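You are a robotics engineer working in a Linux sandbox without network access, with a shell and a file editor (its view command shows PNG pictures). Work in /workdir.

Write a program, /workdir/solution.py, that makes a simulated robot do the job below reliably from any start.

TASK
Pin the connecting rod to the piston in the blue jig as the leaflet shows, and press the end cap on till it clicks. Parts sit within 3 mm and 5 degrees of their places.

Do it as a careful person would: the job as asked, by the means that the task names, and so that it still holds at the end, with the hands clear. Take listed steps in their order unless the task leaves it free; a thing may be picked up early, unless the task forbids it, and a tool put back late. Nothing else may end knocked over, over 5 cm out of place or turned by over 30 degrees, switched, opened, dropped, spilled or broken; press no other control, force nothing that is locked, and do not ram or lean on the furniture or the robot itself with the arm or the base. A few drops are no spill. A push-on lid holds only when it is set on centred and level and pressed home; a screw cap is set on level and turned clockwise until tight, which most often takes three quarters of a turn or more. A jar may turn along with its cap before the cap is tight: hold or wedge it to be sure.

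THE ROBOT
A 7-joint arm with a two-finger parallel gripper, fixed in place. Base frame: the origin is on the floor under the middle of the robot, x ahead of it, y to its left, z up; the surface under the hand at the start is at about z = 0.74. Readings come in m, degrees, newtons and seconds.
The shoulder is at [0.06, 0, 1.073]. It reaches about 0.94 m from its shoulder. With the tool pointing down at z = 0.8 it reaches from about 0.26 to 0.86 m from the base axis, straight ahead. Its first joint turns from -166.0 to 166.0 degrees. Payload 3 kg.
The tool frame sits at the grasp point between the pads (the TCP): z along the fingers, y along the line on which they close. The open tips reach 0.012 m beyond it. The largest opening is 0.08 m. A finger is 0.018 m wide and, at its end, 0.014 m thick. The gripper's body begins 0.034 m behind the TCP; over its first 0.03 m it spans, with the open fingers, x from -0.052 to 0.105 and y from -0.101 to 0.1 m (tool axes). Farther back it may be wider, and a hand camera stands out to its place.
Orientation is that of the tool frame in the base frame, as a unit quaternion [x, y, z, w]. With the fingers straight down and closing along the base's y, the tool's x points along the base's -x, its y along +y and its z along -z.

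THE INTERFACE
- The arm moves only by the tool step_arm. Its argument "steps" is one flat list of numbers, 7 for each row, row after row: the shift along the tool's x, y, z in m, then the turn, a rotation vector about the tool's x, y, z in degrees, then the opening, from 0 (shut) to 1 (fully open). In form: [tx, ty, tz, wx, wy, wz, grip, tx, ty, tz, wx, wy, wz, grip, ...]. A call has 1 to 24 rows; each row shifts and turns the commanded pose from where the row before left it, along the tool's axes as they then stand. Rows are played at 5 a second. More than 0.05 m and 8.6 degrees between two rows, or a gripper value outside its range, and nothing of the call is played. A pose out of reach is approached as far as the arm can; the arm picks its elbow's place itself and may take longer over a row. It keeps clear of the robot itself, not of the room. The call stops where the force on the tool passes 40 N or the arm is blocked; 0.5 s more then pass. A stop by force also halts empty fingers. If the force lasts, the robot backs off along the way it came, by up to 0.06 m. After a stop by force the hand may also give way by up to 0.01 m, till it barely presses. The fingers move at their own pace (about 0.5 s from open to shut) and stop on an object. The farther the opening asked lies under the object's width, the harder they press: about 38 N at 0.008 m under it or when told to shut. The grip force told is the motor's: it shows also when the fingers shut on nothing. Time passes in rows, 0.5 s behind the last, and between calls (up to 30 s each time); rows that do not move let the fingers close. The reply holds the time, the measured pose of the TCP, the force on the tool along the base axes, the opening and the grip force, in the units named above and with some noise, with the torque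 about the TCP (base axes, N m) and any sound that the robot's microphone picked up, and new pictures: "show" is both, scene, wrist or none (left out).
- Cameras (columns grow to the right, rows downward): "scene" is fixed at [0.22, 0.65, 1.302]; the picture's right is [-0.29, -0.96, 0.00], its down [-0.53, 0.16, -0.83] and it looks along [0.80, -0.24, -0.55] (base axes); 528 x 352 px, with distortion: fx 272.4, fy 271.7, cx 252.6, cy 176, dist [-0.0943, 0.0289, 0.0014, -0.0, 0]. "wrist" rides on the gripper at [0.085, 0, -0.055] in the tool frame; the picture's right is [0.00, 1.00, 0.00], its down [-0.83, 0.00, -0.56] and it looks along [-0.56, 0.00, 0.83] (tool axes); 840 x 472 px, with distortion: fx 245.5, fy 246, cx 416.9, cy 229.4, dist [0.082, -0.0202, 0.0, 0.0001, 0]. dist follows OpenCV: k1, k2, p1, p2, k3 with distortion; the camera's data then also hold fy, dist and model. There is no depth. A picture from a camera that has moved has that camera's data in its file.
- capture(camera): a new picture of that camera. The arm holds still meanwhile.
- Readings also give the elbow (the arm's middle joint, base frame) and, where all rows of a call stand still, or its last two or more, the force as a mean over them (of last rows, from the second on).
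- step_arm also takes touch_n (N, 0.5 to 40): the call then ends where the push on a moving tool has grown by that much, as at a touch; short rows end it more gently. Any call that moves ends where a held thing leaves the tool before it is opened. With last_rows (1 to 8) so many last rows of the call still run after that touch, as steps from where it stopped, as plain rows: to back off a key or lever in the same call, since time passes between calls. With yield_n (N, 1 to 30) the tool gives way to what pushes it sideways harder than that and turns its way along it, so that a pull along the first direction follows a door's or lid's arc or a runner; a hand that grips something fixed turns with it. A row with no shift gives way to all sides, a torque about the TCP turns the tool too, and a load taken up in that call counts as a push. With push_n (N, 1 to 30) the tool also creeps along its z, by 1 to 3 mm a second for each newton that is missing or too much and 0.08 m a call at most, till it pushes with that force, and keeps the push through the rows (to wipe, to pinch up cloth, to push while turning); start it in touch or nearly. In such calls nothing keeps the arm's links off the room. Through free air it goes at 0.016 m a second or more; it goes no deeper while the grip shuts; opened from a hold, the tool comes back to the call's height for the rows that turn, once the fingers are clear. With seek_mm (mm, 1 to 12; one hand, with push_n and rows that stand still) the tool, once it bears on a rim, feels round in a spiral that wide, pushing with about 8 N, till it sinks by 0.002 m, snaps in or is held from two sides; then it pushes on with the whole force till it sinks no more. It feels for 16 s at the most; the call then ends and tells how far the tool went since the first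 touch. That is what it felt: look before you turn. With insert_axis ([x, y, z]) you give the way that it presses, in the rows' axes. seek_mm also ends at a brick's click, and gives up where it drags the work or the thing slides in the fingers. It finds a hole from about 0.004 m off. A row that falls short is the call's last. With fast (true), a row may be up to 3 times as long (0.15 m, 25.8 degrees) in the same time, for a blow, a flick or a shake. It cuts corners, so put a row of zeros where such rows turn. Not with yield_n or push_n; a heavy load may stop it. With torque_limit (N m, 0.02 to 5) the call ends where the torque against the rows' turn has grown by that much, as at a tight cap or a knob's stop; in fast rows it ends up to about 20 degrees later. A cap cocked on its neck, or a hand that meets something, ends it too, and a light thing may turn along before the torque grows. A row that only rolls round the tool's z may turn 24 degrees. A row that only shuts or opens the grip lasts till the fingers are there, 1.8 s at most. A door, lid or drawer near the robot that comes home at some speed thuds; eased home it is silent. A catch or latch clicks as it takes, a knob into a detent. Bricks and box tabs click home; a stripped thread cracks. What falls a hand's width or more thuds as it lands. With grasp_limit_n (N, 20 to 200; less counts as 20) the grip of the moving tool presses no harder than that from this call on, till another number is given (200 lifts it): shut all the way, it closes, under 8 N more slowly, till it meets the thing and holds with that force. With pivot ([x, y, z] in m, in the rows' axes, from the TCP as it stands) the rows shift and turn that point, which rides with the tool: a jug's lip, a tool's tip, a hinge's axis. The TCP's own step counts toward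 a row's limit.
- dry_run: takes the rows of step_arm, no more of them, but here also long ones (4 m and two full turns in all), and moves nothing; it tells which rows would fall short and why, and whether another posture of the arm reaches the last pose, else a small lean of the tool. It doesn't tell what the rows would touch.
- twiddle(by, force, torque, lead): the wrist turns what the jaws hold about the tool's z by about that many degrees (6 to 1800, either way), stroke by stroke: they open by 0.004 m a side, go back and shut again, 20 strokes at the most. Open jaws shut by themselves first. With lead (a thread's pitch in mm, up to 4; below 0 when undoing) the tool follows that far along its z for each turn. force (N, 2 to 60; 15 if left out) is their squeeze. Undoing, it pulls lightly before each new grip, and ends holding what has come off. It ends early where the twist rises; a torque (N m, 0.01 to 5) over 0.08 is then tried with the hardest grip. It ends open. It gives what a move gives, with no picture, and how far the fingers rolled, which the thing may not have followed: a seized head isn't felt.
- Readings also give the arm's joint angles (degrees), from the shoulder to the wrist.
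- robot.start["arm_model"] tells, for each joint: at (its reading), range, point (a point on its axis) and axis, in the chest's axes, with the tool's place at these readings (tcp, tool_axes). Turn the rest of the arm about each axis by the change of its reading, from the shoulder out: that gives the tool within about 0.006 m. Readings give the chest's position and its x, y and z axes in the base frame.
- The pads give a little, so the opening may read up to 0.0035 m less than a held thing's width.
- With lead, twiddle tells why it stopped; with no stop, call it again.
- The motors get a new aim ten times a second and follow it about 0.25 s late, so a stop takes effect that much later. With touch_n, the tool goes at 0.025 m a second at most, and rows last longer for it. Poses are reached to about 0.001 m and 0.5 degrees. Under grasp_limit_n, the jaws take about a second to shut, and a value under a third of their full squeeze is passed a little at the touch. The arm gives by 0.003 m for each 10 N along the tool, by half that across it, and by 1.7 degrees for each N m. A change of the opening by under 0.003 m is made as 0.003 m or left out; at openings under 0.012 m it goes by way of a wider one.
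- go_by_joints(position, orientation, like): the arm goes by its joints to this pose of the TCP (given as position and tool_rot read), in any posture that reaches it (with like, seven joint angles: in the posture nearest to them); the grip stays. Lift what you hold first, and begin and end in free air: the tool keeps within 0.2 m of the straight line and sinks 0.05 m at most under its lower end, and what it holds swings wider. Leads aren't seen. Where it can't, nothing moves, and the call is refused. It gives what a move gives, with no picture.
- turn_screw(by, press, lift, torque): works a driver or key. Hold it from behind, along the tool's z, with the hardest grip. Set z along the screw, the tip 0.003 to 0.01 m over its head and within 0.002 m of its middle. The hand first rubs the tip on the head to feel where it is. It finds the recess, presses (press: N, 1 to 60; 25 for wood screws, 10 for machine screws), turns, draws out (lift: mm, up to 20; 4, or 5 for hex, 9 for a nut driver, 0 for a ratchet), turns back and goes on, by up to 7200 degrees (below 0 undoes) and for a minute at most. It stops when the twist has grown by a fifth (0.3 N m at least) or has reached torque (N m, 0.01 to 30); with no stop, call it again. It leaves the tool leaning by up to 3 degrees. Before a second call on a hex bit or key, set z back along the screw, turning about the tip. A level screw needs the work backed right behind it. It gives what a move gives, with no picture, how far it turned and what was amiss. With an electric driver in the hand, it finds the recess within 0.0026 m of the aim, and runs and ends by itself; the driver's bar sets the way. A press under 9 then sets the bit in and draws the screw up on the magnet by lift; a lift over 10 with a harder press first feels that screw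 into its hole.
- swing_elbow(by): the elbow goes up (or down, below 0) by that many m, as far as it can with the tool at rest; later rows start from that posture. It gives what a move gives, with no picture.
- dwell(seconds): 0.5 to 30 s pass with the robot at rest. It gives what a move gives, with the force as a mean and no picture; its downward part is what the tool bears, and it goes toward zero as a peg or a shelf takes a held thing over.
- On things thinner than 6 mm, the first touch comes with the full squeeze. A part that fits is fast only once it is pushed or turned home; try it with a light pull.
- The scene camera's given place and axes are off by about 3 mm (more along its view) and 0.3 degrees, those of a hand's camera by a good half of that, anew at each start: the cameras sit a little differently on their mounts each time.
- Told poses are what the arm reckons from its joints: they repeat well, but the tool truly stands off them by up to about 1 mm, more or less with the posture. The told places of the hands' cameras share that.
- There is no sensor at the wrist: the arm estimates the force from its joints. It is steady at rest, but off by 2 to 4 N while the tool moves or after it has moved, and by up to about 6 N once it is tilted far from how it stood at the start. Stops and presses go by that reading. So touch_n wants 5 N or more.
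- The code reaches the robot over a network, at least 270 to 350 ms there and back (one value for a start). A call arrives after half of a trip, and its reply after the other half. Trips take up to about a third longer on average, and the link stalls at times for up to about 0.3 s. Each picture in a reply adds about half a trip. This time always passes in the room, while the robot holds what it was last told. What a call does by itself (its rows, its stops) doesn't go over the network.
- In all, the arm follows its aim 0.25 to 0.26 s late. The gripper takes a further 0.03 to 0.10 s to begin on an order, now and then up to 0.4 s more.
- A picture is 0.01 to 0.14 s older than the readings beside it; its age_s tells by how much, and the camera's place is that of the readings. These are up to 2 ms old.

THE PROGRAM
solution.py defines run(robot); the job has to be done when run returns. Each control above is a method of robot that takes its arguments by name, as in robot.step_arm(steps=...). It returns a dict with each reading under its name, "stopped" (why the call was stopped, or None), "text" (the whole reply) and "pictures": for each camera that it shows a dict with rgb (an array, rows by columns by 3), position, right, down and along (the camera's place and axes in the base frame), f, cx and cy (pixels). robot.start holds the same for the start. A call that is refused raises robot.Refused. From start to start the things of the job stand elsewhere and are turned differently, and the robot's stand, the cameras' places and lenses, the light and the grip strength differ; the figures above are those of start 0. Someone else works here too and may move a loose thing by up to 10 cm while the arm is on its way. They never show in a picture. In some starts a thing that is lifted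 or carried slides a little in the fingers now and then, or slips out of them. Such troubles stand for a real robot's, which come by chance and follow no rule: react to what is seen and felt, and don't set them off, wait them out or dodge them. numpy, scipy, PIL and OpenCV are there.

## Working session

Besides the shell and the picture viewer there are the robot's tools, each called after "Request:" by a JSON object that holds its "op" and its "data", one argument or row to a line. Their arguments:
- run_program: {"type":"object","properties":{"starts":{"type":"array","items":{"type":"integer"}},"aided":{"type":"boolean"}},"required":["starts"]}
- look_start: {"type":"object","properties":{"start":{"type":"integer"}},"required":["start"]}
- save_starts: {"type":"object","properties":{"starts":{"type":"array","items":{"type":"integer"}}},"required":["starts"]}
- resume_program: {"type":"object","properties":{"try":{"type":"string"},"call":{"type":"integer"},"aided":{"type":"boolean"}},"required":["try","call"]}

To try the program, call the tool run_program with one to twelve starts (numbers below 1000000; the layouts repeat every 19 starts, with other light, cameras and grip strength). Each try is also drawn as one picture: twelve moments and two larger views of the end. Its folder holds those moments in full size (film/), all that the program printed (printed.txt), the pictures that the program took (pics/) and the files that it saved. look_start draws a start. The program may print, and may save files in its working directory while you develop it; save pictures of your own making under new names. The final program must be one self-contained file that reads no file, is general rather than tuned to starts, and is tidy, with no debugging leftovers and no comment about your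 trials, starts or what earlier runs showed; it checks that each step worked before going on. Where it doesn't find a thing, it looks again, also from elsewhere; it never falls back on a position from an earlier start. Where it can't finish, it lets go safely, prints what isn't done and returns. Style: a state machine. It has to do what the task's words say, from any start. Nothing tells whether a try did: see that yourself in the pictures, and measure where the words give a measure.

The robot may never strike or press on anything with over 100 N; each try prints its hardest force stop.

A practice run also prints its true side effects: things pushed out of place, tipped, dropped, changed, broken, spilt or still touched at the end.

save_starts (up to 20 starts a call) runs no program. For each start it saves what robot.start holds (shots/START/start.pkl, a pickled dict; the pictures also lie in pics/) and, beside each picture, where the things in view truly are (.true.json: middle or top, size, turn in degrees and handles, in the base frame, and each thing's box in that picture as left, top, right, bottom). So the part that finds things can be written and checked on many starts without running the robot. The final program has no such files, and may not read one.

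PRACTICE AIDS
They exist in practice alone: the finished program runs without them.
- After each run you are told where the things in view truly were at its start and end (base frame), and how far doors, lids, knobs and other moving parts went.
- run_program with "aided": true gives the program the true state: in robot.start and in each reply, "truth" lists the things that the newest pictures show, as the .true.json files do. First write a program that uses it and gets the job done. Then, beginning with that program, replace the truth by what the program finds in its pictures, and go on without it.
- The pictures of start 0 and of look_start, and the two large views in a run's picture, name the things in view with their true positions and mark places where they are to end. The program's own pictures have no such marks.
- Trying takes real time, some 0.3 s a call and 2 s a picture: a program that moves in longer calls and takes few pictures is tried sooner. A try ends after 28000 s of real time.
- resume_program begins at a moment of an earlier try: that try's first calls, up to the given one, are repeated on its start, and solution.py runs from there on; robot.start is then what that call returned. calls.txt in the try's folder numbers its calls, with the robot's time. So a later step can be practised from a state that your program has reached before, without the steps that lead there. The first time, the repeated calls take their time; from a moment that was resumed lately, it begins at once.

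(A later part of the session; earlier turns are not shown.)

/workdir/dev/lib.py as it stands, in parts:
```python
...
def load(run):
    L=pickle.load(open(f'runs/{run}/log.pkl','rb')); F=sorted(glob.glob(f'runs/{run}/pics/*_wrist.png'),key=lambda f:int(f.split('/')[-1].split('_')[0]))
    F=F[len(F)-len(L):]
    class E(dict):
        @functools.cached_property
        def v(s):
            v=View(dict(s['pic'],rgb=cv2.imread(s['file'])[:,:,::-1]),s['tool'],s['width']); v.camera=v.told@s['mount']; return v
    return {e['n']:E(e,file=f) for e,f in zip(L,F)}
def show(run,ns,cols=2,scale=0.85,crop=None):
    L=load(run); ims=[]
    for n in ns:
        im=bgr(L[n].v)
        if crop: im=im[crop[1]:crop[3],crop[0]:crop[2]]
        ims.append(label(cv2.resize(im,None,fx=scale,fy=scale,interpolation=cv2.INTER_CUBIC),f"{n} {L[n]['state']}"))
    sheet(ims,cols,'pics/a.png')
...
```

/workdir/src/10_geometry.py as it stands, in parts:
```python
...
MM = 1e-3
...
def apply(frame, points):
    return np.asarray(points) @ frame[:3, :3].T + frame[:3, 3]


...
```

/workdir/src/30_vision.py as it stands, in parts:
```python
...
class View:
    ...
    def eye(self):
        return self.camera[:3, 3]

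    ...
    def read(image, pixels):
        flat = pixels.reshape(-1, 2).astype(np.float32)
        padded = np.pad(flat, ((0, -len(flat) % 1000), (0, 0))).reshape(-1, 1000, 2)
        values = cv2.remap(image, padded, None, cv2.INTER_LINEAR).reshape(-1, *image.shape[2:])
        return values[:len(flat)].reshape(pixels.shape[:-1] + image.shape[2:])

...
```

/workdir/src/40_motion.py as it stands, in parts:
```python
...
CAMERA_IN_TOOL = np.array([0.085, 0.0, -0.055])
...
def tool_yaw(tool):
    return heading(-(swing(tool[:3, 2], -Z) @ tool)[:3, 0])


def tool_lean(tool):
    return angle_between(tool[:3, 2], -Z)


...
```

View /workdir/pics/a.png

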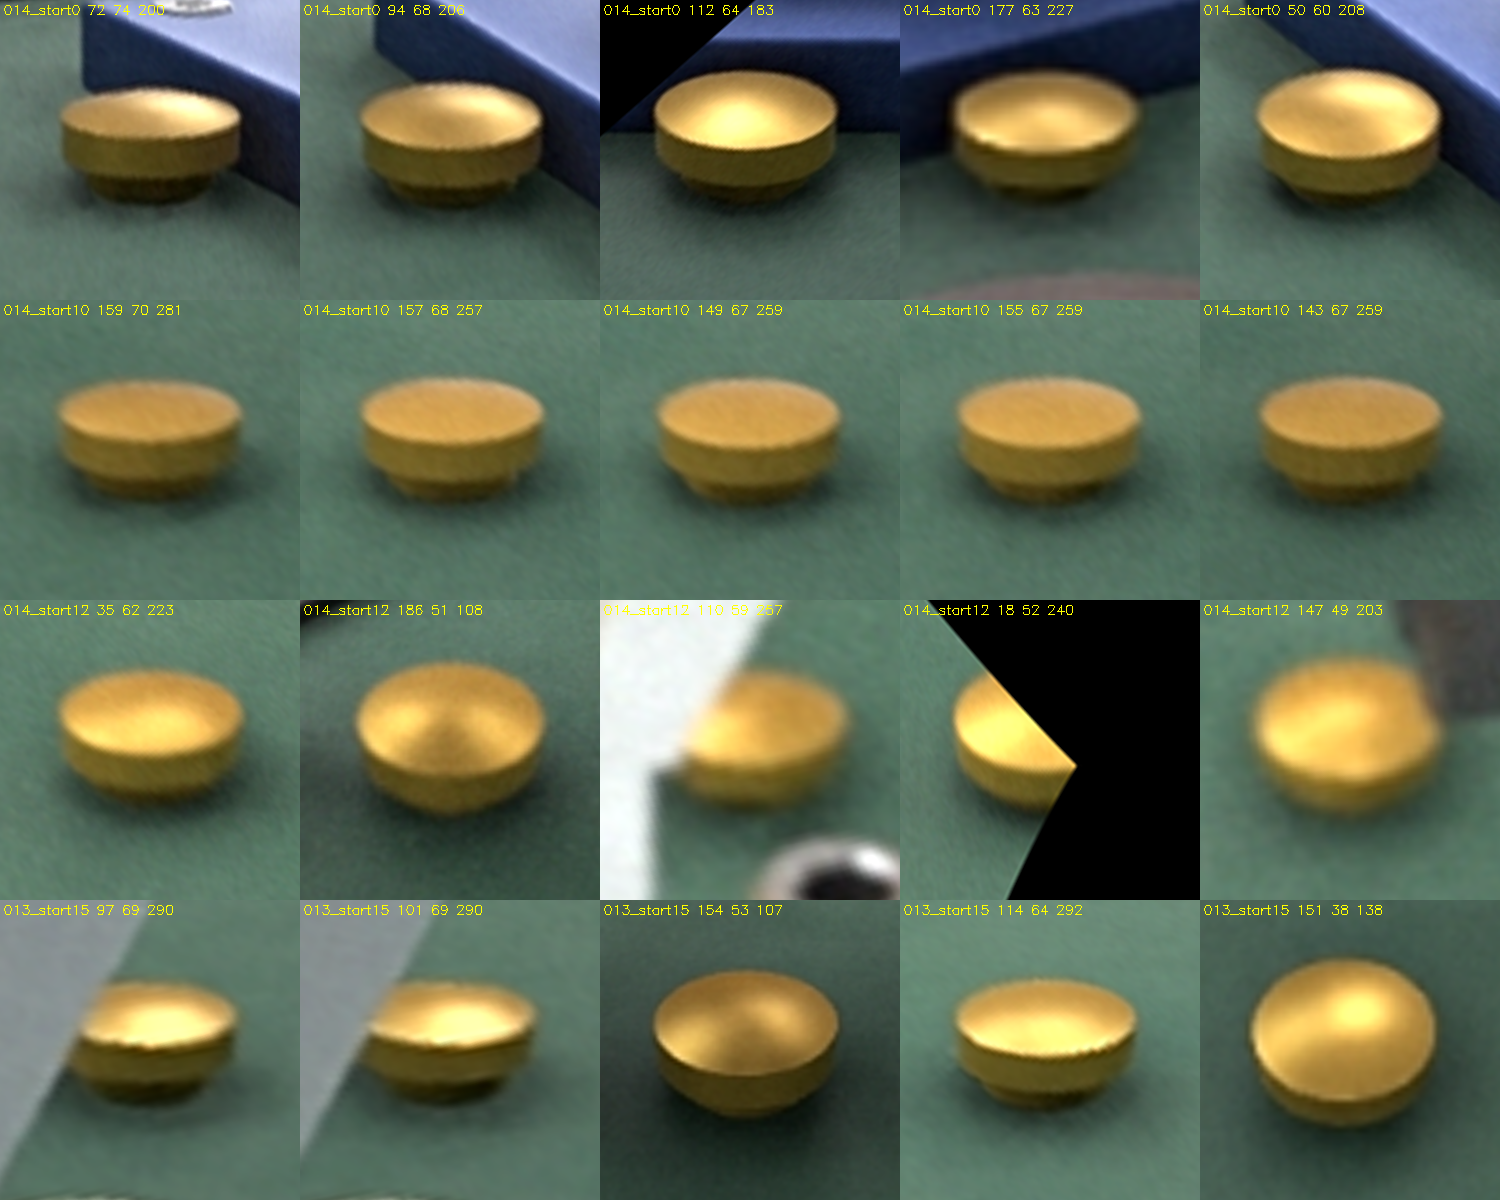

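```bash
cd /workdir && cat > dev/x.py <<'E'
exec(open('dev/lib.py').read())
for run in ['014_start0','014_start10']:
    L=load(run); print(run)
    for n,e in list(L.items())[::3]:
        t=e['tool']; d=np.array(e['pic']['position'])-apply(t,CAMERA_IN_TOOL)
        R=np.c_[e['pic']['right'],e['pic']['down'],e['pic']['along']]
        N=np.c_[[0,1,0],[-np.cos(np.radians(34)),0,-np.sin(np.radians(34))],[-np.sin(np.radians(34)),0,np.cos(np.radians(34))]]
        r=np.degrees(Rotation.from_matrix(R@(t[:3,:3]@N).T).as_rotvec())
        print(n,e['state'][:12].ljust(12),(t[:3,3]/MM).round(),round(tool_yaw(t)),round(tool_lean(t)),'base',(d/MM).round(2),'tool',(t[:3,:3].T@d/MM).round(2),'rot',r.round(2),(t[:3,:3].T@r).round(2))
E
python dev/x.py
```

```text
014_start0
2 find_jig:pis [594. 180. 924.] 0 0 base [ 0.7   0.33 -0.1 ] tool [-0.7   0.33  0.1 ] rot [ 0.   -0.3  -0.02] [-0.   -0.3   0.02]
8 survey:pisto [503. 382. 945.] 0 15 base [ 0.46  0.38 -0.44] tool [-0.56  0.39  0.31] rot [ 0.11 -0.21 -0.13] [-0.14 -0.21  0.1 ]
14 survey:pisto [740. -39. 946.] 0 0 base [ 0.59  0.5  -0.37] tool [-0.59  0.5   0.37] rot [-0.04 -0.25 -0.07] [ 0.04 -0.25  0.07]
20 survey:pisto [659. 180. 844.] 0 25 base [ 0.46  0.28 -0.3 ] tool [-0.54  0.28  0.08] rot [-0.04 -0.31 -0.06] [ 0.01 -0.31  0.07]
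26 locate:pisto [790.  47. 836.] 1 0 base [ 0.8   0.14 -0.23] tool [-0.8   0.13  0.23] rot [ 0.03 -0.26 -0.03] [-0.02 -0.26  0.03]
34 find_circlip [741.  37. 768.] 132 15 base [ 0.9   0.54 -0.23] tool [ 0.13 -1.04  0.27] rot [0.14 0.12 0.02] [ 0.01 -0.18 -0.01]
45 pick:piston  [785.  12. 769.] 64 1 base [0.66 0.25 0.23] tool [-0.51 -0.48 -0.23] rot [ 0.27 -0.09 -0.  ] [-0.03 -0.29  0.01]
57 locate:pisto [498. 164. 826.] 25 0 base [ 0.68  0.03 -0.4 ] tool [-0.63 -0.25  0.4 ] rot [ 0.11 -0.24 -0.01] [ 0.   -0.26  0.02]
67 pick:piston  [448. 179. 771.] 116 52 base [ 0.98  0.27 -0.14] tool [ 0.   -1.    0.23] rot [ 0.14  0.09 -0.03] [-0.04 -0.16  0.01]
79 locate:pisto [499. 163. 827.] 25 0 base [ 0.75 -0.12  0.  ] tool [-0.63 -0.42  0.  ] rot [ 0.07 -0.16  0.06] [ 0.   -0.17 -0.06]
89 pick:piston  [447. 180. 772.] 116 52 base [ 0.79  0.02 -0.36] tool [-0.09 -0.72  0.47] rot [ 0.21  0.1  -0.05] [-0.04 -0.23  0.03]
101 locate:pisto [498. 164. 834.] 25 0 base [ 0.3   0.35 -0.3 ] tool [-0.42  0.19  0.3 ] rot [ 0.13 -0.21  0.01] [-0.03 -0.25 -0.01]
112 pick:piston  [448. 178. 768.] -65 0 base [ 0.71  0.42 -0.1 ] tool [0.08 0.82 0.11] rot [-0.2  -0.1  -0.09] [-0.01 -0.23  0.09]
121 lay_piston:p [636. 235. 789.] 90 9 base [ 0.54  0.15 -0.01] tool [-0.16 -0.53 -0.  ] rot [0.19 0.   0.04] [ 0.   -0.19 -0.04]
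139 check_piston [686. 217. 842.] 22 0 base [ 0.76  0.26 -0.56] tool [-0.8  -0.04  0.57] rot [-0.   -0.27  0.04] [ 0.1  -0.25 -0.04]
145 locate:rod   [743. 381. 808.] 26 0 base [ 0.73  0.6  -0.08] tool [-0.92  0.21  0.08] rot [ 0.1  -0.19 -0.15] [ 0.   -0.21  0.15]
155 pick:rod     [726. 332. 786.] -1 0 base [0.59 0.24 0.04] tool [-0.59  0.25 -0.04] rot [ 0.03 -0.15 -0.07] [-0.03 -0.15  0.08]
166 locate:rod   [454. 397. 808.] 41 0 base [ 0.87 -0.07 -0.66] tool [-0.61 -0.63  0.66] rot [ 0.17 -0.22 -0.11] [ 0.02 -0.28  0.11]
177 pick:rod     [474. 314. 788.] -34 0 base [ 0.49  0.52 -0.21] tool [-0.12  0.71  0.21] rot [-0.1  -0.26 -0.06] [-0.06 -0.27  0.06]
184 lay_rod:rod  [636. 102. 797.] -77 1 base [ 0.68  0.36 -0.02] tool [0.19 0.74 0.  ] rot [-0.18 -0.12 -0.1 ] [-0.07 -0.2   0.11]
193 check_rod:ro [684. 128. 842.] 14 0 base [ 0.6   0.25 -0.4 ] tool [-0.64  0.09  0.4 ] rot [ 0.01 -0.21 -0.09] [ 0.04 -0.21  0.09]
199 locate:rod   [667. 194. 840.] 14 0 base [ 1.01  0.44 -0.12] tool [-1.09  0.17  0.12] rot [ 0.14 -0.19 -0.08] [-0.09 -0.21  0.08]
210 pick:rod     [638. 111. 821.] -76 0 base [ 0.63  0.29 -0.36] tool [0.13 0.69 0.35] rot [-0.24 -0.05 -0.07] [ 0.01 -0.24  0.07]
221 lay_rod:rod  [636. 103. 799.] -75 10 base [ 0.44  0.4  -0.05] tool [0.26 0.52 0.09] rot [-0.23 -0.06  0.05] [ 0.01 -0.23 -0.05]
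229 slide_rod:ro [636. 141. 792.] -75 10 base [ 0.74  0.42 -0.32] tool [0.17 0.83 0.34] rot [-0.26 -0.13 -0.14] [-0.08 -0.28  0.13]
238 locate:pin   [761. 225. 819.] -8 0 base [ 0.45  0.03 -0.27] tool [-0.44  0.1   0.27] rot [-0.09 -0.23 -0.07] [ 0.06 -0.24  0.07]
247 pick:pin     [727. 266. 776.] -45 0 base [ 0.82 -0.09  0.  ] tool [-0.64  0.52  0.  ] rot [-0.13 -0.15 -0.05] [-0.02 -0.2   0.05]
255 insert_pin:p [636. 231. 839.] 90 0 base [ 0.31 -0.02 -0.18] tool [ 0.02 -0.31  0.18] rot [ 0.18 -0.08 -0.08] [ 0.08 -0.18  0.08]
267 check_pin:pi [660. 283. 862.] 22 0 base [ 0.68 -0.02  0.2 ] tool [-0.62 -0.28 -0.2 ] rot [ 0.07 -0.09 -0.06] [-0.03 -0.11  0.06]
275 pick:cap     [576. 256. 802.] 180 4 base [ 0.72  0.48 -0.49] tool [ 0.68 -0.49  0.54] rot [-0.06  0.26  0.02] [-0.06 -0.26 -0.02]
288 pick:cap     [576. 255. 801.] 180 4 base [0.88 0.53 0.02] tool [ 0.88 -0.54  0.04] rot [ 0.04  0.29 -0.06] [ 0.03 -0.29  0.06]
301 pick:cap     [576. 256. 801.] 180 4 base [ 0.66  0.5  -0.01] tool [ 0.65 -0.5   0.06] rot [-0.08  0.21  0.  ] [-0.08 -0.21 -0.01]
314 pick:cap     [576. 256. 801.] 180 4 base [ 0.56  0.38 -0.01] tool [ 0.55 -0.39  0.05] rot [-0.01  0.23  0.02] [-0.01 -0.23 -0.02]
322 set_cap:cap  [635. 230. 834.] 90 4 base [ 0.53  0.39 -0.15] tool [-0.4  -0.53  0.12] rot [ 0.2  -0.09 -0.06] [ 0.08 -0.2   0.06]
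339 set_cap:cap  [635. 231. 819.] 90 3 base [ 0.89  0.11 -0.17] tool [-0.12 -0.89  0.16] rot [ 0.23  0.06 -0.  ] [-0.06 -0.23 -0.  ]
358 press_cap:ca [659. 283. 861.] 22 0 base [ 1.02 -0.08 -0.07] tool [-0.92 -0.46  0.06] rot [ 0.06 -0.19 -0.13] [ 0.01 -0.2   0.13]
014_start10
2 find_jig:pis [276. 595. 925.] 90 0 base [-1.47 -1.22 -0.18] tool [1.22 1.47 0.17] rot [ 0.25 -0.1  -0.1 ] [ 0.1  -0.25  0.1 ]
8 survey:pisto [ 68. 500. 945.] 90 15 base [-0.61 -0.48 -0.37] tool [0.36 0.61 0.48] rot [ 0.2  -0.04 -0.06] [ 0.02 -0.2   0.07]
14 survey:pisto [489. 648. 945.] 90 0 base [-1.6  -0.12 -0.28] tool [0.13 1.6  0.28] rot [ 0.18 -0.1   0.01] [ 0.09 -0.18 -0.01]
20 survey:pisto [269. 656. 844.] 90 25 base [-0.7  -0.29 -0.16] tool [0.2  0.7  0.27] rot [ 0.21 -0.09  0.07] [ 0.11 -0.21 -0.03]
26 locate:pisto [-29. 779. 825.] 153 0 base [-0.44 -0.56 -0.06] tool [-0.14  0.69  0.06] rot [ 0.06  0.16 -0.11] [-0.02 -0.17  0.11]
36 find_circlip [ 98. 776. 772.] -15 9 base [-0.5  -0.51 -0.36] tool [ 0.3  -0.62  0.41] rot [-0.08 -0.26 -0.02] [ 0.01 -0.27  0.02]
48 pick:piston  [ 18. 775. 800.] -105 44 base [-0.73 -0.46 -0.11] tool [-0.53 -0.58 -0.36] rot [-0.26  0.05  0.03] [ 0.   -0.26 -0.04]
60 locate:pisto [-10. 481. 827.] 94 0 base [-0.96 -0.6  -0.82] tool [0.53 1.01 0.82] rot [ 0.12  0.03 -0.05] [-0.02 -0.13  0.05]
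70 pick:piston  [ 28. 445. 801.] 144 52 base [-0.61 -0.34 -0.25] tool [-0.37  0.63 -0.08] rot [ 0.09  0.15 -0.03] [-0.03 -0.17  0.01]
81 locate:pisto [ -9. 481. 832.] 94 0 base [-0.83 -0.57 -0.06] tool [0.5  0.87 0.06] rot [ 0.08  0.07 -0.04] [-0.06 -0.08  0.04]
92 pick:piston  [ 30. 443. 798.] -175 8 base [-0.15 -0.27 -0.15] tool [-0.2   0.26  0.13] rot [-0.02  0.26  0.02] [ 0.   -0.26 -0.02]
104 lay_piston:p [216. 635. 789.] 0 0 base [-0.86 -0.49 -0.22] tool [ 0.86 -0.49  0.21] rot [-0.07 -0.33  0.  ] [ 0.07 -0.33 -0.  ]
120 check_piston [192. 682. 844.] 76 0 base [-0.28 -0.43 -0.19] tool [0.48 0.17 0.19] rot [ 0.16 -0.   -0.13] [-0.03 -0.15  0.13]
126 locate:rod   [166. 762. 806.] 56 0 base [-0.36 -0.68 -0.82] tool [ 0.76 -0.08  0.82] rot [ 0.22 -0.21 -0.08] [ 0.05 -0.3   0.08]
135 pick:rod     [140. 780. 758.] 51 4 base [-0.4  -0.72 -0.1 ] tool [ 0.81 -0.14  0.05] rot [ 0.19 -0.2  -0.06] [ 0.04 -0.27  0.06]
143 lay_rod:rod  [347. 634. 797.] 0 4 base [-0.47 -0.65  0.25] tool [ 0.45 -0.64 -0.29] rot [ 0.03 -0.18 -0.05] [-0.02 -0.18  0.05]
157 slide_rod:ro [347. 635. 790.] 0 4 base [-0.87 -0.7   0.22] tool [ 0.86 -0.7  -0.28] rot [ 0.03 -0.17 -0.07] [-0.02 -0.17  0.07]
166 check_rod:ro [246. 682. 841.] 72 1 base [-0.67 -0.64 -0.45] tool [0.82 0.44 0.44] rot [ 0.19 -0.09 -0.05] [ 0.03 -0.21  0.05]
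175 pick:pin     [268. 693. 820.] 90 0 base [-0.54 -0.49 -0.02] tool [0.49 0.54 0.02] rot [ 0.14 -0.01 -0.05] [ 0.01 -0.14  0.05]
183 insert_pin:p [218. 634. 851.] 180 0 base [-0.69  0.32 -0.57] tool [-0.69 -0.31  0.57] rot [0.05 0.15 0.49] [ 0.05 -0.16 -0.49]
199 check_pin:pi [258. 664. 861.] 77 0 base [-0.78 -0.59 -0.18] tool [0.75 0.62 0.18] rot [ 0.21 -0.24 -0.01] [ 0.19 -0.26  0.01]
205 locate:cap   [402. 499. 805.] 52 0 base [-0.42 -0.56 -0.09] tool [ 0.69 -0.01  0.09] rot [ 0.24 -0.08 -0.04] [-0.08 -0.23  0.04]
215 pick:cap     [406. 446. 785.] 90 0 base [-0.54 -0.35 -0.56] tool [0.35 0.54 0.56] rot [ 0.24 -0.04  0.06] [ 0.04 -0.24 -0.06]
```

```bash
cd /workdir && sed -n '114,123p' runs/014_start19/calls.txt | cut -c1-420; echo; sed -n '77,88p' runs/014_start29/calls.txt | cut -c1-420; ls runs/014_start19
```

```text
114 240.7 s step_arm
115 241.0 s capture
116 244.0 s step_arm
117 246.0 s step_arm
118 246.4 s capture
119 248.8 s step_arm
120 250.9 s step_arm
121 252.9 s step_arm
122 255.1 s step_arm

77 176.6 s step_arm
78 176.9 s capture
79 179.8 s step_arm
80 181.8 s step_arm
81 183.9 s step_arm
82 185.9 s step_arm
83 187.9 s step_arm
84 188.2 s capture
85 190.7 s step_arm
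86 192.8 s step_arm
87 194.6 s step_arm
calls.txt
film
film.png
log.pkl
pics
printed.txt
solution.py
```

```bash
cd /workdir && cat > dev/x.py <<'E'
exec(open('dev/lib.py').read())
for run in sorted(glob.glob('runs/*/log.pkl')):
    L=load(run.split('/')[1]); A=[];b=[];rs=[]
    for n,e in L.items():
        t=e['tool']; d=np.array(e['pic']['position'])-apply(t,CAMERA_IN_TOOL)
        A.append(np.c_[np.eye(3),t[:3,:3]]); b.append(d/MM)
        R=np.c_[e['pic']['right'],e['pic']['down'],e['pic']['along']]
        N=np.c_[[0,1,0],[-np.cos(np.radians(34)),0,-np.sin(np.radians(34))],[-np.sin(np.radians(34)),0,np.cos(np.radians(34))]]
        rs.append(np.degrees(Rotation.from_matrix(t[:3,:3].T@R@N.T).as_rotvec()))
    A=np.vstack(A);b=np.concatenate(b); x=np.linalg.solve(A.T@A+0.3*np.eye(6),A.T@b)
    print(run,len(L),x.round(2),(b-A@x).reshape(-1,3).std(0).round(2),np.median(rs,0).round(2))
show('014_start29',[78,84],2,0.9)
E
python dev/x.py
```

```text
runs/009_start6/log.pkl 20 [ 0.4  -0.64  0.03 -0.01 -0.04  0.25] [0.18 0.28 0.15] [ 0.   -0.21  0.08]Traceback (most recent call last):
  File "/workdir/dev/x.py", line 10, in <module>
    A=np.vstack(A);b=np.concatenate(b); x=np.linalg.solve(A.T@A+0.3*np.eye(6),A.T@b)
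    return _nx.concatenate(arrs, 0, dtype=dtype, casting=casting)
           ~~~~~~~~~~~~~~~^^^^^^^^^^^^^^^^^^^^^^^^^^^^^^^^^^^^^^^
ValueError: need at least one array to concatenate
```

View /workdir/pics/a.png

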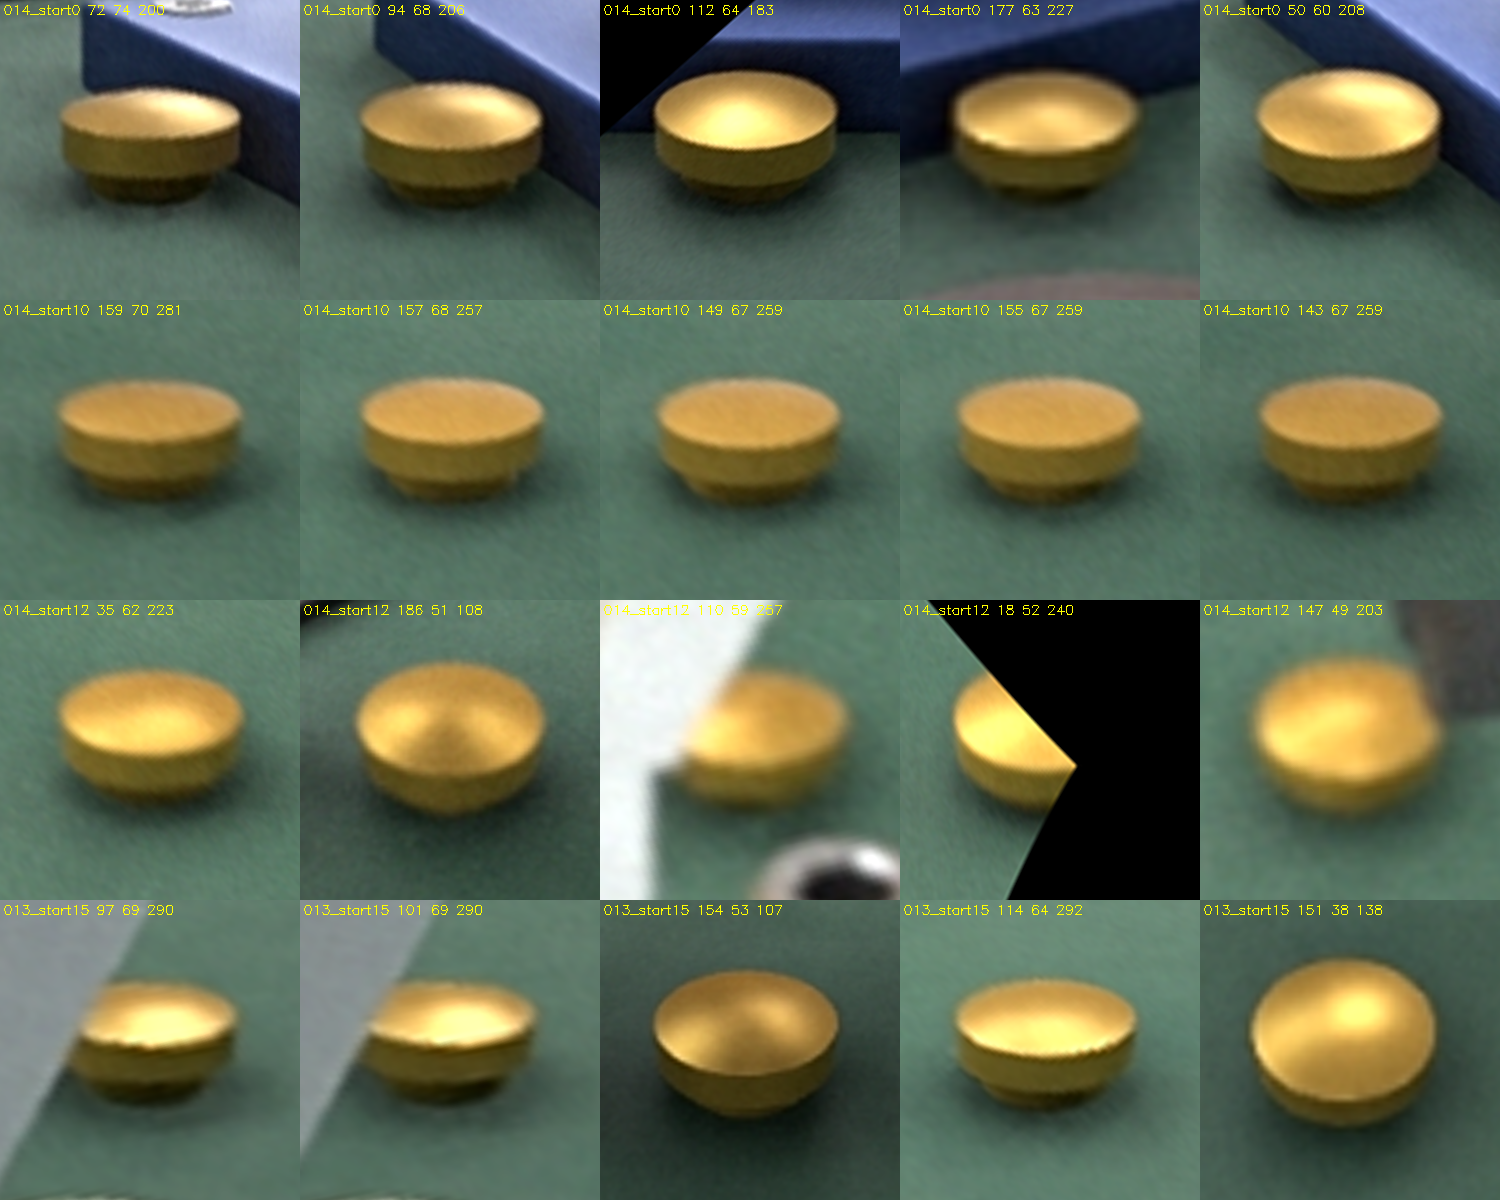

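```bash
cd /workdir && sed -i "s/; A=\[\];b=\[\];rs=\[\]/; A=[];b=[];rs=[]\n    if not L: continue/" dev/x.py && sed -i "s/show('014_start29',\[78,84\],2,0.9)/ims=[bgr(load(r)[n].v) for r,n in (('014_start29',78),('014_start29',84),('014_start19',115),('014_start19',118))]; sheet(ims,2,'pics\/a.png')/" dev/x.py && python dev/x.py
```

```text
runs/009_start6/log.pkl 20 [ 0.4  -0.64  0.03 -0.01 -0.04  0.25] [0.18 0.28 0.15] [ 0.   -0.21  0.08]
runs/011_start4/log.pkl 43 [-0.75  0.05 -0.24  0.12 -0.1  -0.08] [0.2  0.26 0.23] [-0.01 -0.24 -0.06]
runs/013_start15/log.pkl 59 [-0.77 -0.12 -0.11  0.07  0.    0.12] [0.28 0.24 0.18] [ 0.01 -0.22  0.12]
runs/013_start7/log.pkl 33 [-0.45  0.01 -0.23  0.13  0.11 -0.03] [0.17 0.26 0.31] [ 0.03 -0.29 -0.1 ]
runs/013_start9/log.pkl 58 [-0.36  0.48 -0.17  0.22  0.03  0.18] [0.2  0.22 0.16] [ 0.01 -0.15 -0.  ]
runs/014_start0/log.pkl 106 [ 0.67  0.31 -0.11  0.07 -0.01  0.11] [0.18 0.2  0.19] [-0.01 -0.21  0.04]
runs/014_start10/log.pkl 68 [-0.67 -0.47 -0.23  0.08 -0.02  0.01] [0.28 0.23 0.24] [ 0.03 -0.23  0.04]
runs/014_start12/log.pkl 66 [-0.13 -0.59 -0.15  0.08  0.06  0.02] [0.28 0.23 0.21] [-0.01 -0.24 -0.06]
runs/014_start19/log.pkl 40 [-0.68  0.14  0.03  0.03 -0.03  0.26] [0.18 0.18 0.2 ] [ 0.01 -0.24  0.07]
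runs/014_start29/log.pkl 29 [-0.05 -0.72 -0.09  0.08  0.05  0.07] [0.28 0.14 0.24] [ 0.04 -0.26  0.03]
runs/014_start7/log.pkl 50 [-0.59 -0.03 -0.27 -0.    0.16 -0.09] [0.16 0.27 0.23] [ 0.01 -0.31 -0.06]
```

View /workdir/pics/a.png

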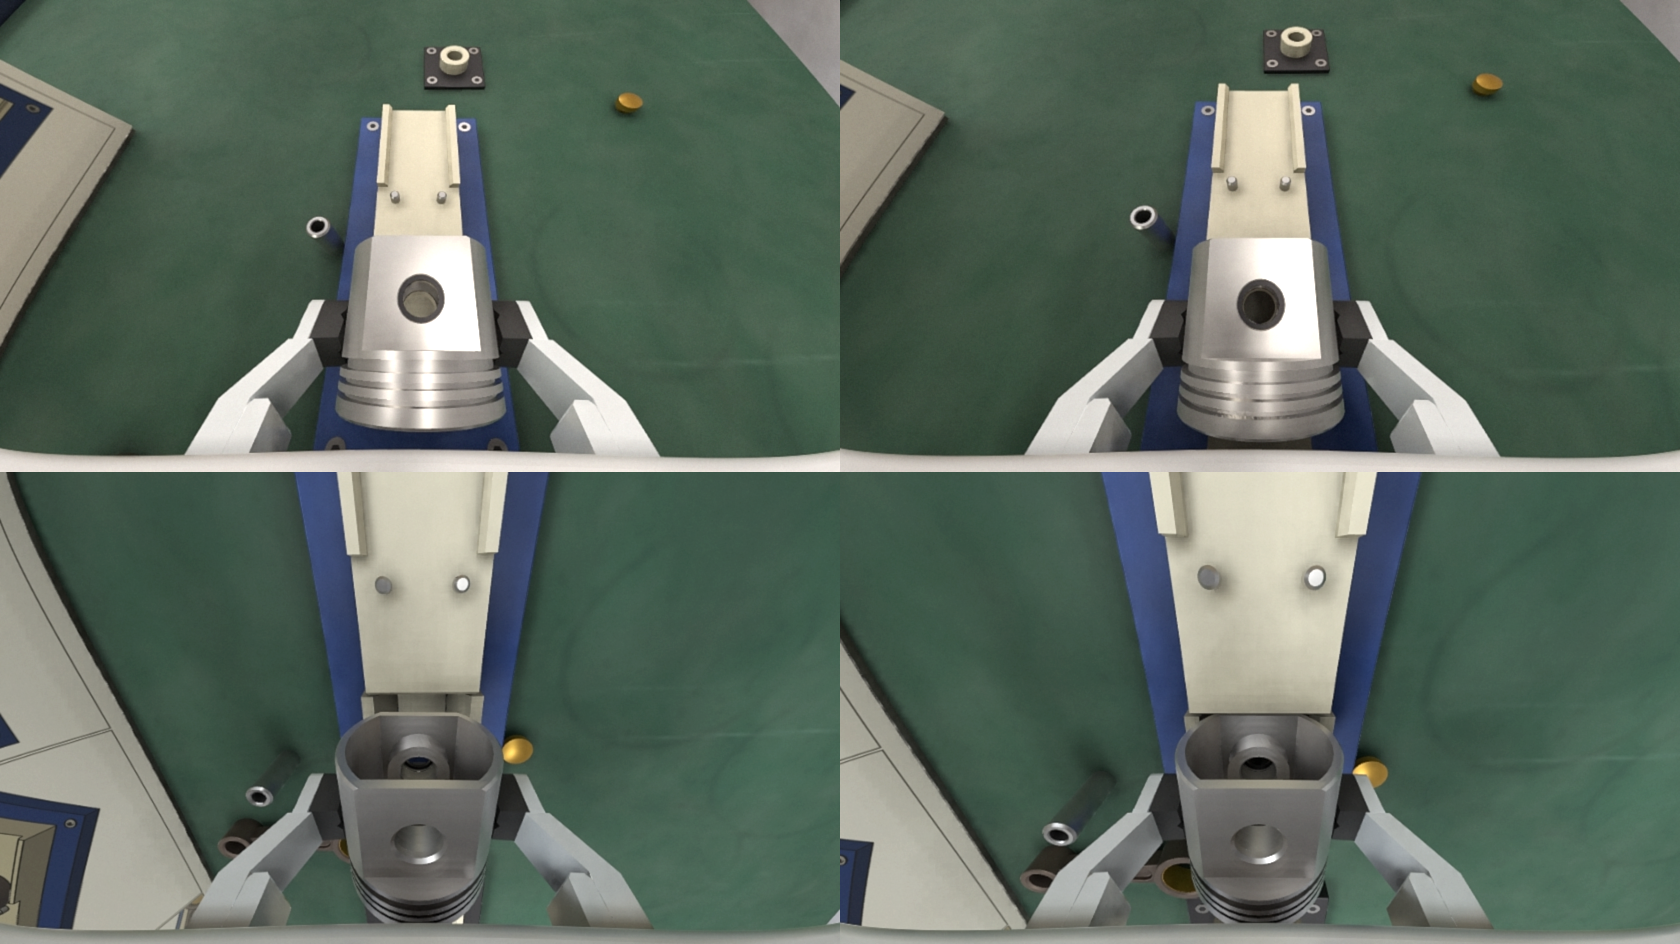

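```bash
cd /workdir && sed -e 's/the force on the tool changed by as much as was asked; the commanded pose now lies on the row.s line, as far along as the tool got/TOUCH/' runs/014_start0/printed.txt | cut -c1-220 | sed -n '8,125p'
```

```text
     rod [722.01 332.24 748.4 ] tilt 0.1 yaw -1 err [1.01 0.24 0.4 ] 0
     pin [726.75 266.1  758.32] tilt 0.3 yaw -3 err [1.75 0.1  0.32] 0
     cap [575.65 256.16 744.64] tilt 0.1 yaw -3 err [ 1.65  0.16 -0.36] 0
[locate:piston] #22 t=38.0
    colour 0.97 q 0.71
     piston [785.31  13.38 766.42] tilt 9.9 yaw 64 err [1.31 0.38 1.42] 170
[find_circlip:piston] #26 t=62.2
[choose_grip:piston] #37 t=96.3
    move aside open 76 w 54 pick yaw/lean 64 0 goal [445.53 181.86 768.97] 115 0
[pick:piston] #38 t=96.3
    #44 t=111.8 {'touch_n': 8}   [0.7853, 0.0118, 0.7689] [-0.2, -0.3, 0.8] 0.076 
    held #48 q 0.67 at [ 2.27 -0.34  3.48] change [-0.35 -0.33  0.13  0.05 -0.25 -0.22] w 53.4
[set_aside:piston] #48 t=115.8
    held #50 q 0.71 at [ 1.82 -0.36  3.6 ] change [-0.45 -0.02  0.12  0.03 -0.94  0.57] w 53.4
    #52 t=126.5 {'touch_n': 6} STOP stopped in row 7: TOUCH [0.4474, 0.1783, 0.769] [-1.0, -0.4, 2.2] 0.0534 
[locate:piston] #55 t=132.0
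    colour 0.96 q 0.69
     piston [448.08 178.78 765.53] tilt 9.6 yaw 116 err [1.08 0.78 0.53] 170
[find_circlip:piston] #59 t=138.4
[choose_grip:piston] #59 t=138.4
    move aside open 76 w 54 pick yaw/lean 116 52 goal [447.7  177.34 769.83] 115 28
[pick:piston] #60 t=138.4
    #66 t=155.1 {'touch_n': 8}   [0.4482, 0.1794, 0.7713] [1.4, 1.4, 0.8] 0.0755 
    held #70 q 0.77 at [-2.49 -0.37  6.51] change [-0.38 -0.38 -0.54  0.1   0.01 -0.23] w 53.8
[set_aside:piston] #70 t=159.2
    held #72 q 0.73 at [-2.23 -0.55  6.38] change [ 0.26 -0.18 -0.13  0.04 -0.71  0.1 ] w 53.8
    #74 t=167.4 {'touch_n': 6} STOP stopped in row 7: TOUCH [0.4484, 0.1751, 0.7682] [-2.5, -2.0, 2.5] 0.0538 
[locate:piston] #77 t=172.8 [-50.0, 32.3, 60.1, 148.0, -5.3, 23.7, -102.3]
    colour 0.97 q 0.73
     piston [447.27 180.39 766.56] tilt 90.1 yaw 172 err [1.27 0.39 0.56] 90
[find_circlip:piston] #81 t=179.9
[choose_grip:piston] #81 t=179.9
    move aside open 76 w 54 pick yaw/lean 115 52 goal [447.69 177.34 769.01] 115 28
[pick:piston] #82 t=179.9
    #88 t=196.2 {'touch_n': 8}   [0.4471, 0.1803, 0.7721] [1.9, 2.5, -0.5] 0.0758 
    held #92 q 0.71 at [-10.62  -0.27   1.29] change [ -2.66  -0.27  -4.25  -0.57 -15.6   -0.96] w 53.8
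[set_aside:piston] #92 t=200.2
    held #94 q 0.77 at [-9.85 -0.24  1.  ] change [ 0.77  0.02 -0.29  0.04  1.33  0.03] w 53.8
    #96 t=207.3 {'touch_n': 6} STOP stopped in row 3: TOUCH [0.449, 0.1733, 0.772] [-1.3, -1.1, -0.6] 0.0538 
[locate:piston] #99 t=212.4 [-44.5, 26.0, 57.1, 149.5, -22.7, 20.7, -82.5]
    colour 0.97 q 0.74
     piston [447.06 177.92 765.72] tilt 9.7 yaw -65 err [ 1.06 -0.08  0.72] 10
[find_circlip:piston] #103 t=218.2
[choose_grip:piston] #103 t=218.2
    move JIG open 76 w 54 pick yaw/lean -65 0 goal [636.28 235.67 783.68] 90 10
[pick:piston] #106 t=218.2
    #111 t=232.8 {'touch_n': 8}   [0.4476, 0.1781, 0.7677] [-0.7, -1.7, 1.0] 0.0758 
    held #115 q 0.65 at [3.67 0.9  2.39] change [-0.56  0.9  -0.07  0.66  0.07 -0.2 ] w 53.6
[lay_piston:piston] #115 t=237.0
    held #117 q 0.65 at [ 3.86 -0.16  2.47] change [ 0.18 -1.06  0.07 -1.77  0.17 -0.24] w 53.6 | vs seat [-0.17 -2.51 29.3   1.57  0.32 -0.56]
    held #121 q 0.78 at [ 3.7  -0.26  2.15] change [-0.16 -0.1  -0.31  0.91 -0.22  0.75] w 53.6 | vs seat [-0.46  0.08  6.85 -1.18 -0.55 -0.43]
    held #127 q 0.78 at [ 3.33 -0.56  2.34] change [-0.37 -0.3   0.18  0.05 -0.09  0.07] w 53.6 | vs seat [-0.23  0.57  6.44 -0.05 -0.15  0.05]
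    held #133 q 0.75 at [ 3.57 -0.47  2.64] change [0.25 0.09 0.3  0.16 0.24 0.12] w 53.6 | vs seat [-0.52 -0.12  6.67  0.    0.02 -0.14]
    #134 t=275.1 {'touch_n': 6} STOP stopped in row 6: TOUCH [0.6349, 0.2349, 0.7831] [1.2, 3.6, -0.2] 0.0536 
[check_piston:piston] #137 t=280.3
    off seat [-0.33  0.5   0.23 -0.17 -0.65  0.1 ]
[locate:rod] #141 t=286.0
    colour 0.58 q 0.78
     rod [722.15 332.53 747.89] tilt 0.9 yaw -1 err [ 1.15  0.53 -0.11] 0
[choose_grip:rod] #145 t=290.8
    move aside open 37 w 15 pick yaw/lean -1 0 goal [444.26 343.52 756.59] 132 1
[pick:rod] #146 t=290.8
    #151 t=302.8 {'touch_n': 8}   [0.725, 0.3323, 0.7563] [0.7, 0.1, 1.4] 0.0368 
    held #155 q 0.71 at [43.26  0.33  6.71] change [-0.03  0.46 -0.19 -0.16 -0.14  0.15] w 15.7
[set_aside:rod] #155 t=306.9
    held #157 q 0.74 at [44.36 -0.56  6.54] change [ 1.11 -0.88 -0.18 -0.13 -0.1  -0.  ] w 15.7
    #159 t=317.6 {'touch_n': 6} STOP stopped in row 7: TOUCH [0.4433, 0.3458, 0.7553] [-0.1, 0.3, 1.3] 0.0157 
[locate:rod] #162 t=323.2
    colour 0.66 q 0.78
     rod [446.55 343.3  747.96] tilt 0.5 yaw 131 err [ 1.55  0.3  -0.04] 0
[choose_grip:rod] #166 t=328.9
    move JIG open 62 w 40 pick yaw/lean -34 0 goal [636.34 143.12 791.07] -75 0
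[pick:rod] #168 t=328.9
    #173 t=341.1 {'touch_n': 8}   [0.4744, 0.3143, 0.7585] [-0.3, 0.9, 1.3] 0.0618 
    held #177 q 0.73 at [1.27 1.02 9.62] change [ 0.33  0.89 -0.22  0.07  0.26 -1.04] w 39.2
[lay_rod:rod] #177 t=345.1
    held #179 q 0.68 at [1.62 0.75 9.61] change [ 0.35 -0.27 -0.01 -1.72  0.06 -0.25] w 39.2 | vs seat [-38.56   0.2   29.47  -1.58  -0.17  -0.13]
    held #182 q 0.66 at [1.55 0.83 9.85] change [-0.08  0.07  0.24 -0.36  0.35  0.07] w 39.2 | vs seat [-39.42   0.32   7.01  -0.55  -0.6   -0.2 ]
    held #184 q 0.69 at [1.52 0.76 9.48] change [-0.03 -0.07 -0.38 -0.11  0.02  0.03] w 39.2 | vs seat [-39.1    0.31   7.26   0.15   0.19  -0.23]
    #185 t=361.5 {'touch_n': 6}   [0.6365, 0.1025, 0.7901] [-1.1, -1.1, 5.8] 0.0392 
[slide_rod:rod] #185 t=361.5
    held #186 q 0.62 at [1.57 0.73 9.28] change [ 0.05 -0.03 -0.19 -0.58  0.13  0.03] w 39.2 | vs seat [-38.93  -0.47   0.46  -0.68  -0.27  -0.25]
    #187 t=364.2 {'touch_n': 8} STOP stopped in row 6: TOUCH [0.6362, 0.1098, 0.7902] [-0.9, 0.1, 3.5] 0.0392 
    held #188 q 0.65 at [1.73 0.7  9.65] change [ 0.16 -0.03  0.37  0.41  0.37  0.04] w 39.2 | vs seat [-31.49  -0.13   0.19  -0.36  -0.56  -0.37]
[check_rod:rod] #191 t=371.1
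    off seat [-32.03  -0.2    0.1    0.74   0.49  -0.69]
[locate:rod] #195 t=377.1
    colour 0.84 q 0.64
     rod [636.95 150.76 780.14] tilt 0.2 yaw 90 err [ 0.95 -0.24  1.14] 0
[choose_grip:rod] #199 t=381.1
    move JIG open 62 w 40 pick yaw/lean -75 0 goal [636.21 143.04 791.06] -75 0
[pick:rod] #201 t=381.1
    #206 t=393.6 {'touch_n': 8}   [0.6372, 0.1116, 0.7917] [-0.9, -1.4, 1.8] 0.0621 
    held #210 q 0.57 at [-1.91  0.55 12.02] change [ -1.76   0.51   0.6    0.91 -11.13  -0.21] w 39.2 | vs seat [-33.52  -2.41  29.03  -2.18  11.87  -0.36]
[lay_rod:rod] #210 t=397.7
    held #212 q 0.56 at [-1.45  0.64 12.05] change [ 0.46  0.09  0.03 -0.13  0.56 -0.14] w 39.2 | vs seat [-38.08  -0.04  31.17  -0.05  -0.37  -0.07]
    held #216 q 0.58 at [-0.82  0.91 11.28] change [ 0.63  0.27 -0.78 -0.95  0.64 -0.03] w 39.2 | vs seat [-38.68  -0.48   7.95  -1.28  -0.72  -0.25]
    held #221 q 0.65 at [-0.51  0.91 10.86] change [ 0.31 -0.   -0.42 -0.16  0.2  -0.09] w 39.2 | vs seat [-38.56   0.21   7.58   0.26   0.07   0.06]
    held #225 q 0.65 at [-0.74  0.66 10.92] change [-0.23 -0.24  0.06  0.02 -0.2   0.04] w 39.2 | vs seat [-39.51   0.15   6.88   0.     0.17   0.  ]
    #226 t=426.1 {'touch_n': 6} STOP stopped in row 7: TOUCH [0.6357, 0.102, 0.7915] [-2.2, -0.6, 1.9] 0.0392 
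[slide_rod:rod] #226 t=426.1
    held #227 q 0.67 at [-0.52  0.93 10.93] change [ 0.22  0.26  0.01  0.85 -0.04  0.2 ] w 39.2 | vs seat [-39.42   0.17   0.31   0.77   0.34  -0.05]
    #228 t=431.8 {'touch_n': 8}   [0.6359, 0.1414, 0.7924] [-1.3, -6.3, 1.9] 0.0392 
    held #229 q 0.51 at [-0.01  0.76 10.54] change [ 0.51 -0.17 -0.39  0.25 -0.61  0.37] w 39.2 | vs seat [ 0.3   0.24  1.65  1.04  1.35 -0.34]
[check_rod:rod] #232 t=438.4
    off seat [-0.23  0.2   0.47  1.04  0.85  0.12]
[locate:pin] #236 t=444.5
    colour 0.51 q 0.76
     pin [726.34 265.85 758.73] tilt 0.1 yaw 8 err [ 1.34 -0.15  0.73] 0
[choose_grip:pin] #240 t=449.4
    move JIG open 36 w 14 pick yaw/lean -45 0 goal [635.64 230.58 820.54] 90 0
[pick:pin] #241 t=449.4
    #246 t=460.6 {'touch_n': 8}   [0.7268, 0.2655, 0.7757] [-0.3, 0.2, 1.3] 0.0363 
    held #250 q 0.69 at [ 0.73  0.75 16.68] change [ 0.24  0.75  0.15 -0.26  0.28  0.  ] w 13.1
[insert_pin:pin] #250 t=464.6
    held #253 q 0.71 at [ 0.6  -0.16 16.67] change [-0.13 -0.92 -0.01  0.13 -0.42 -0.  ] w 13.1 | vs seat [ 0.53 -1.42 54.53  0.57  0.27 52.37]
    held #255 q 0.74 at [ 0.97 -0.31 16.88] change [ 0.37 -0.14  0.21  0.03  0.05  0.  ] w 13.1 | vs seat [-0.19 -0.48 42.23  0.57  0.33 52.38]
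    held #259 q 0.73 at [ 0.89 -0.44 16.87] change [-0.08 -0.13 -0.    0.02  0.   -0.  ] w 13.1 | vs seat [ 0.19 -0.31 42.73  0.56  0.34 52.38]
```

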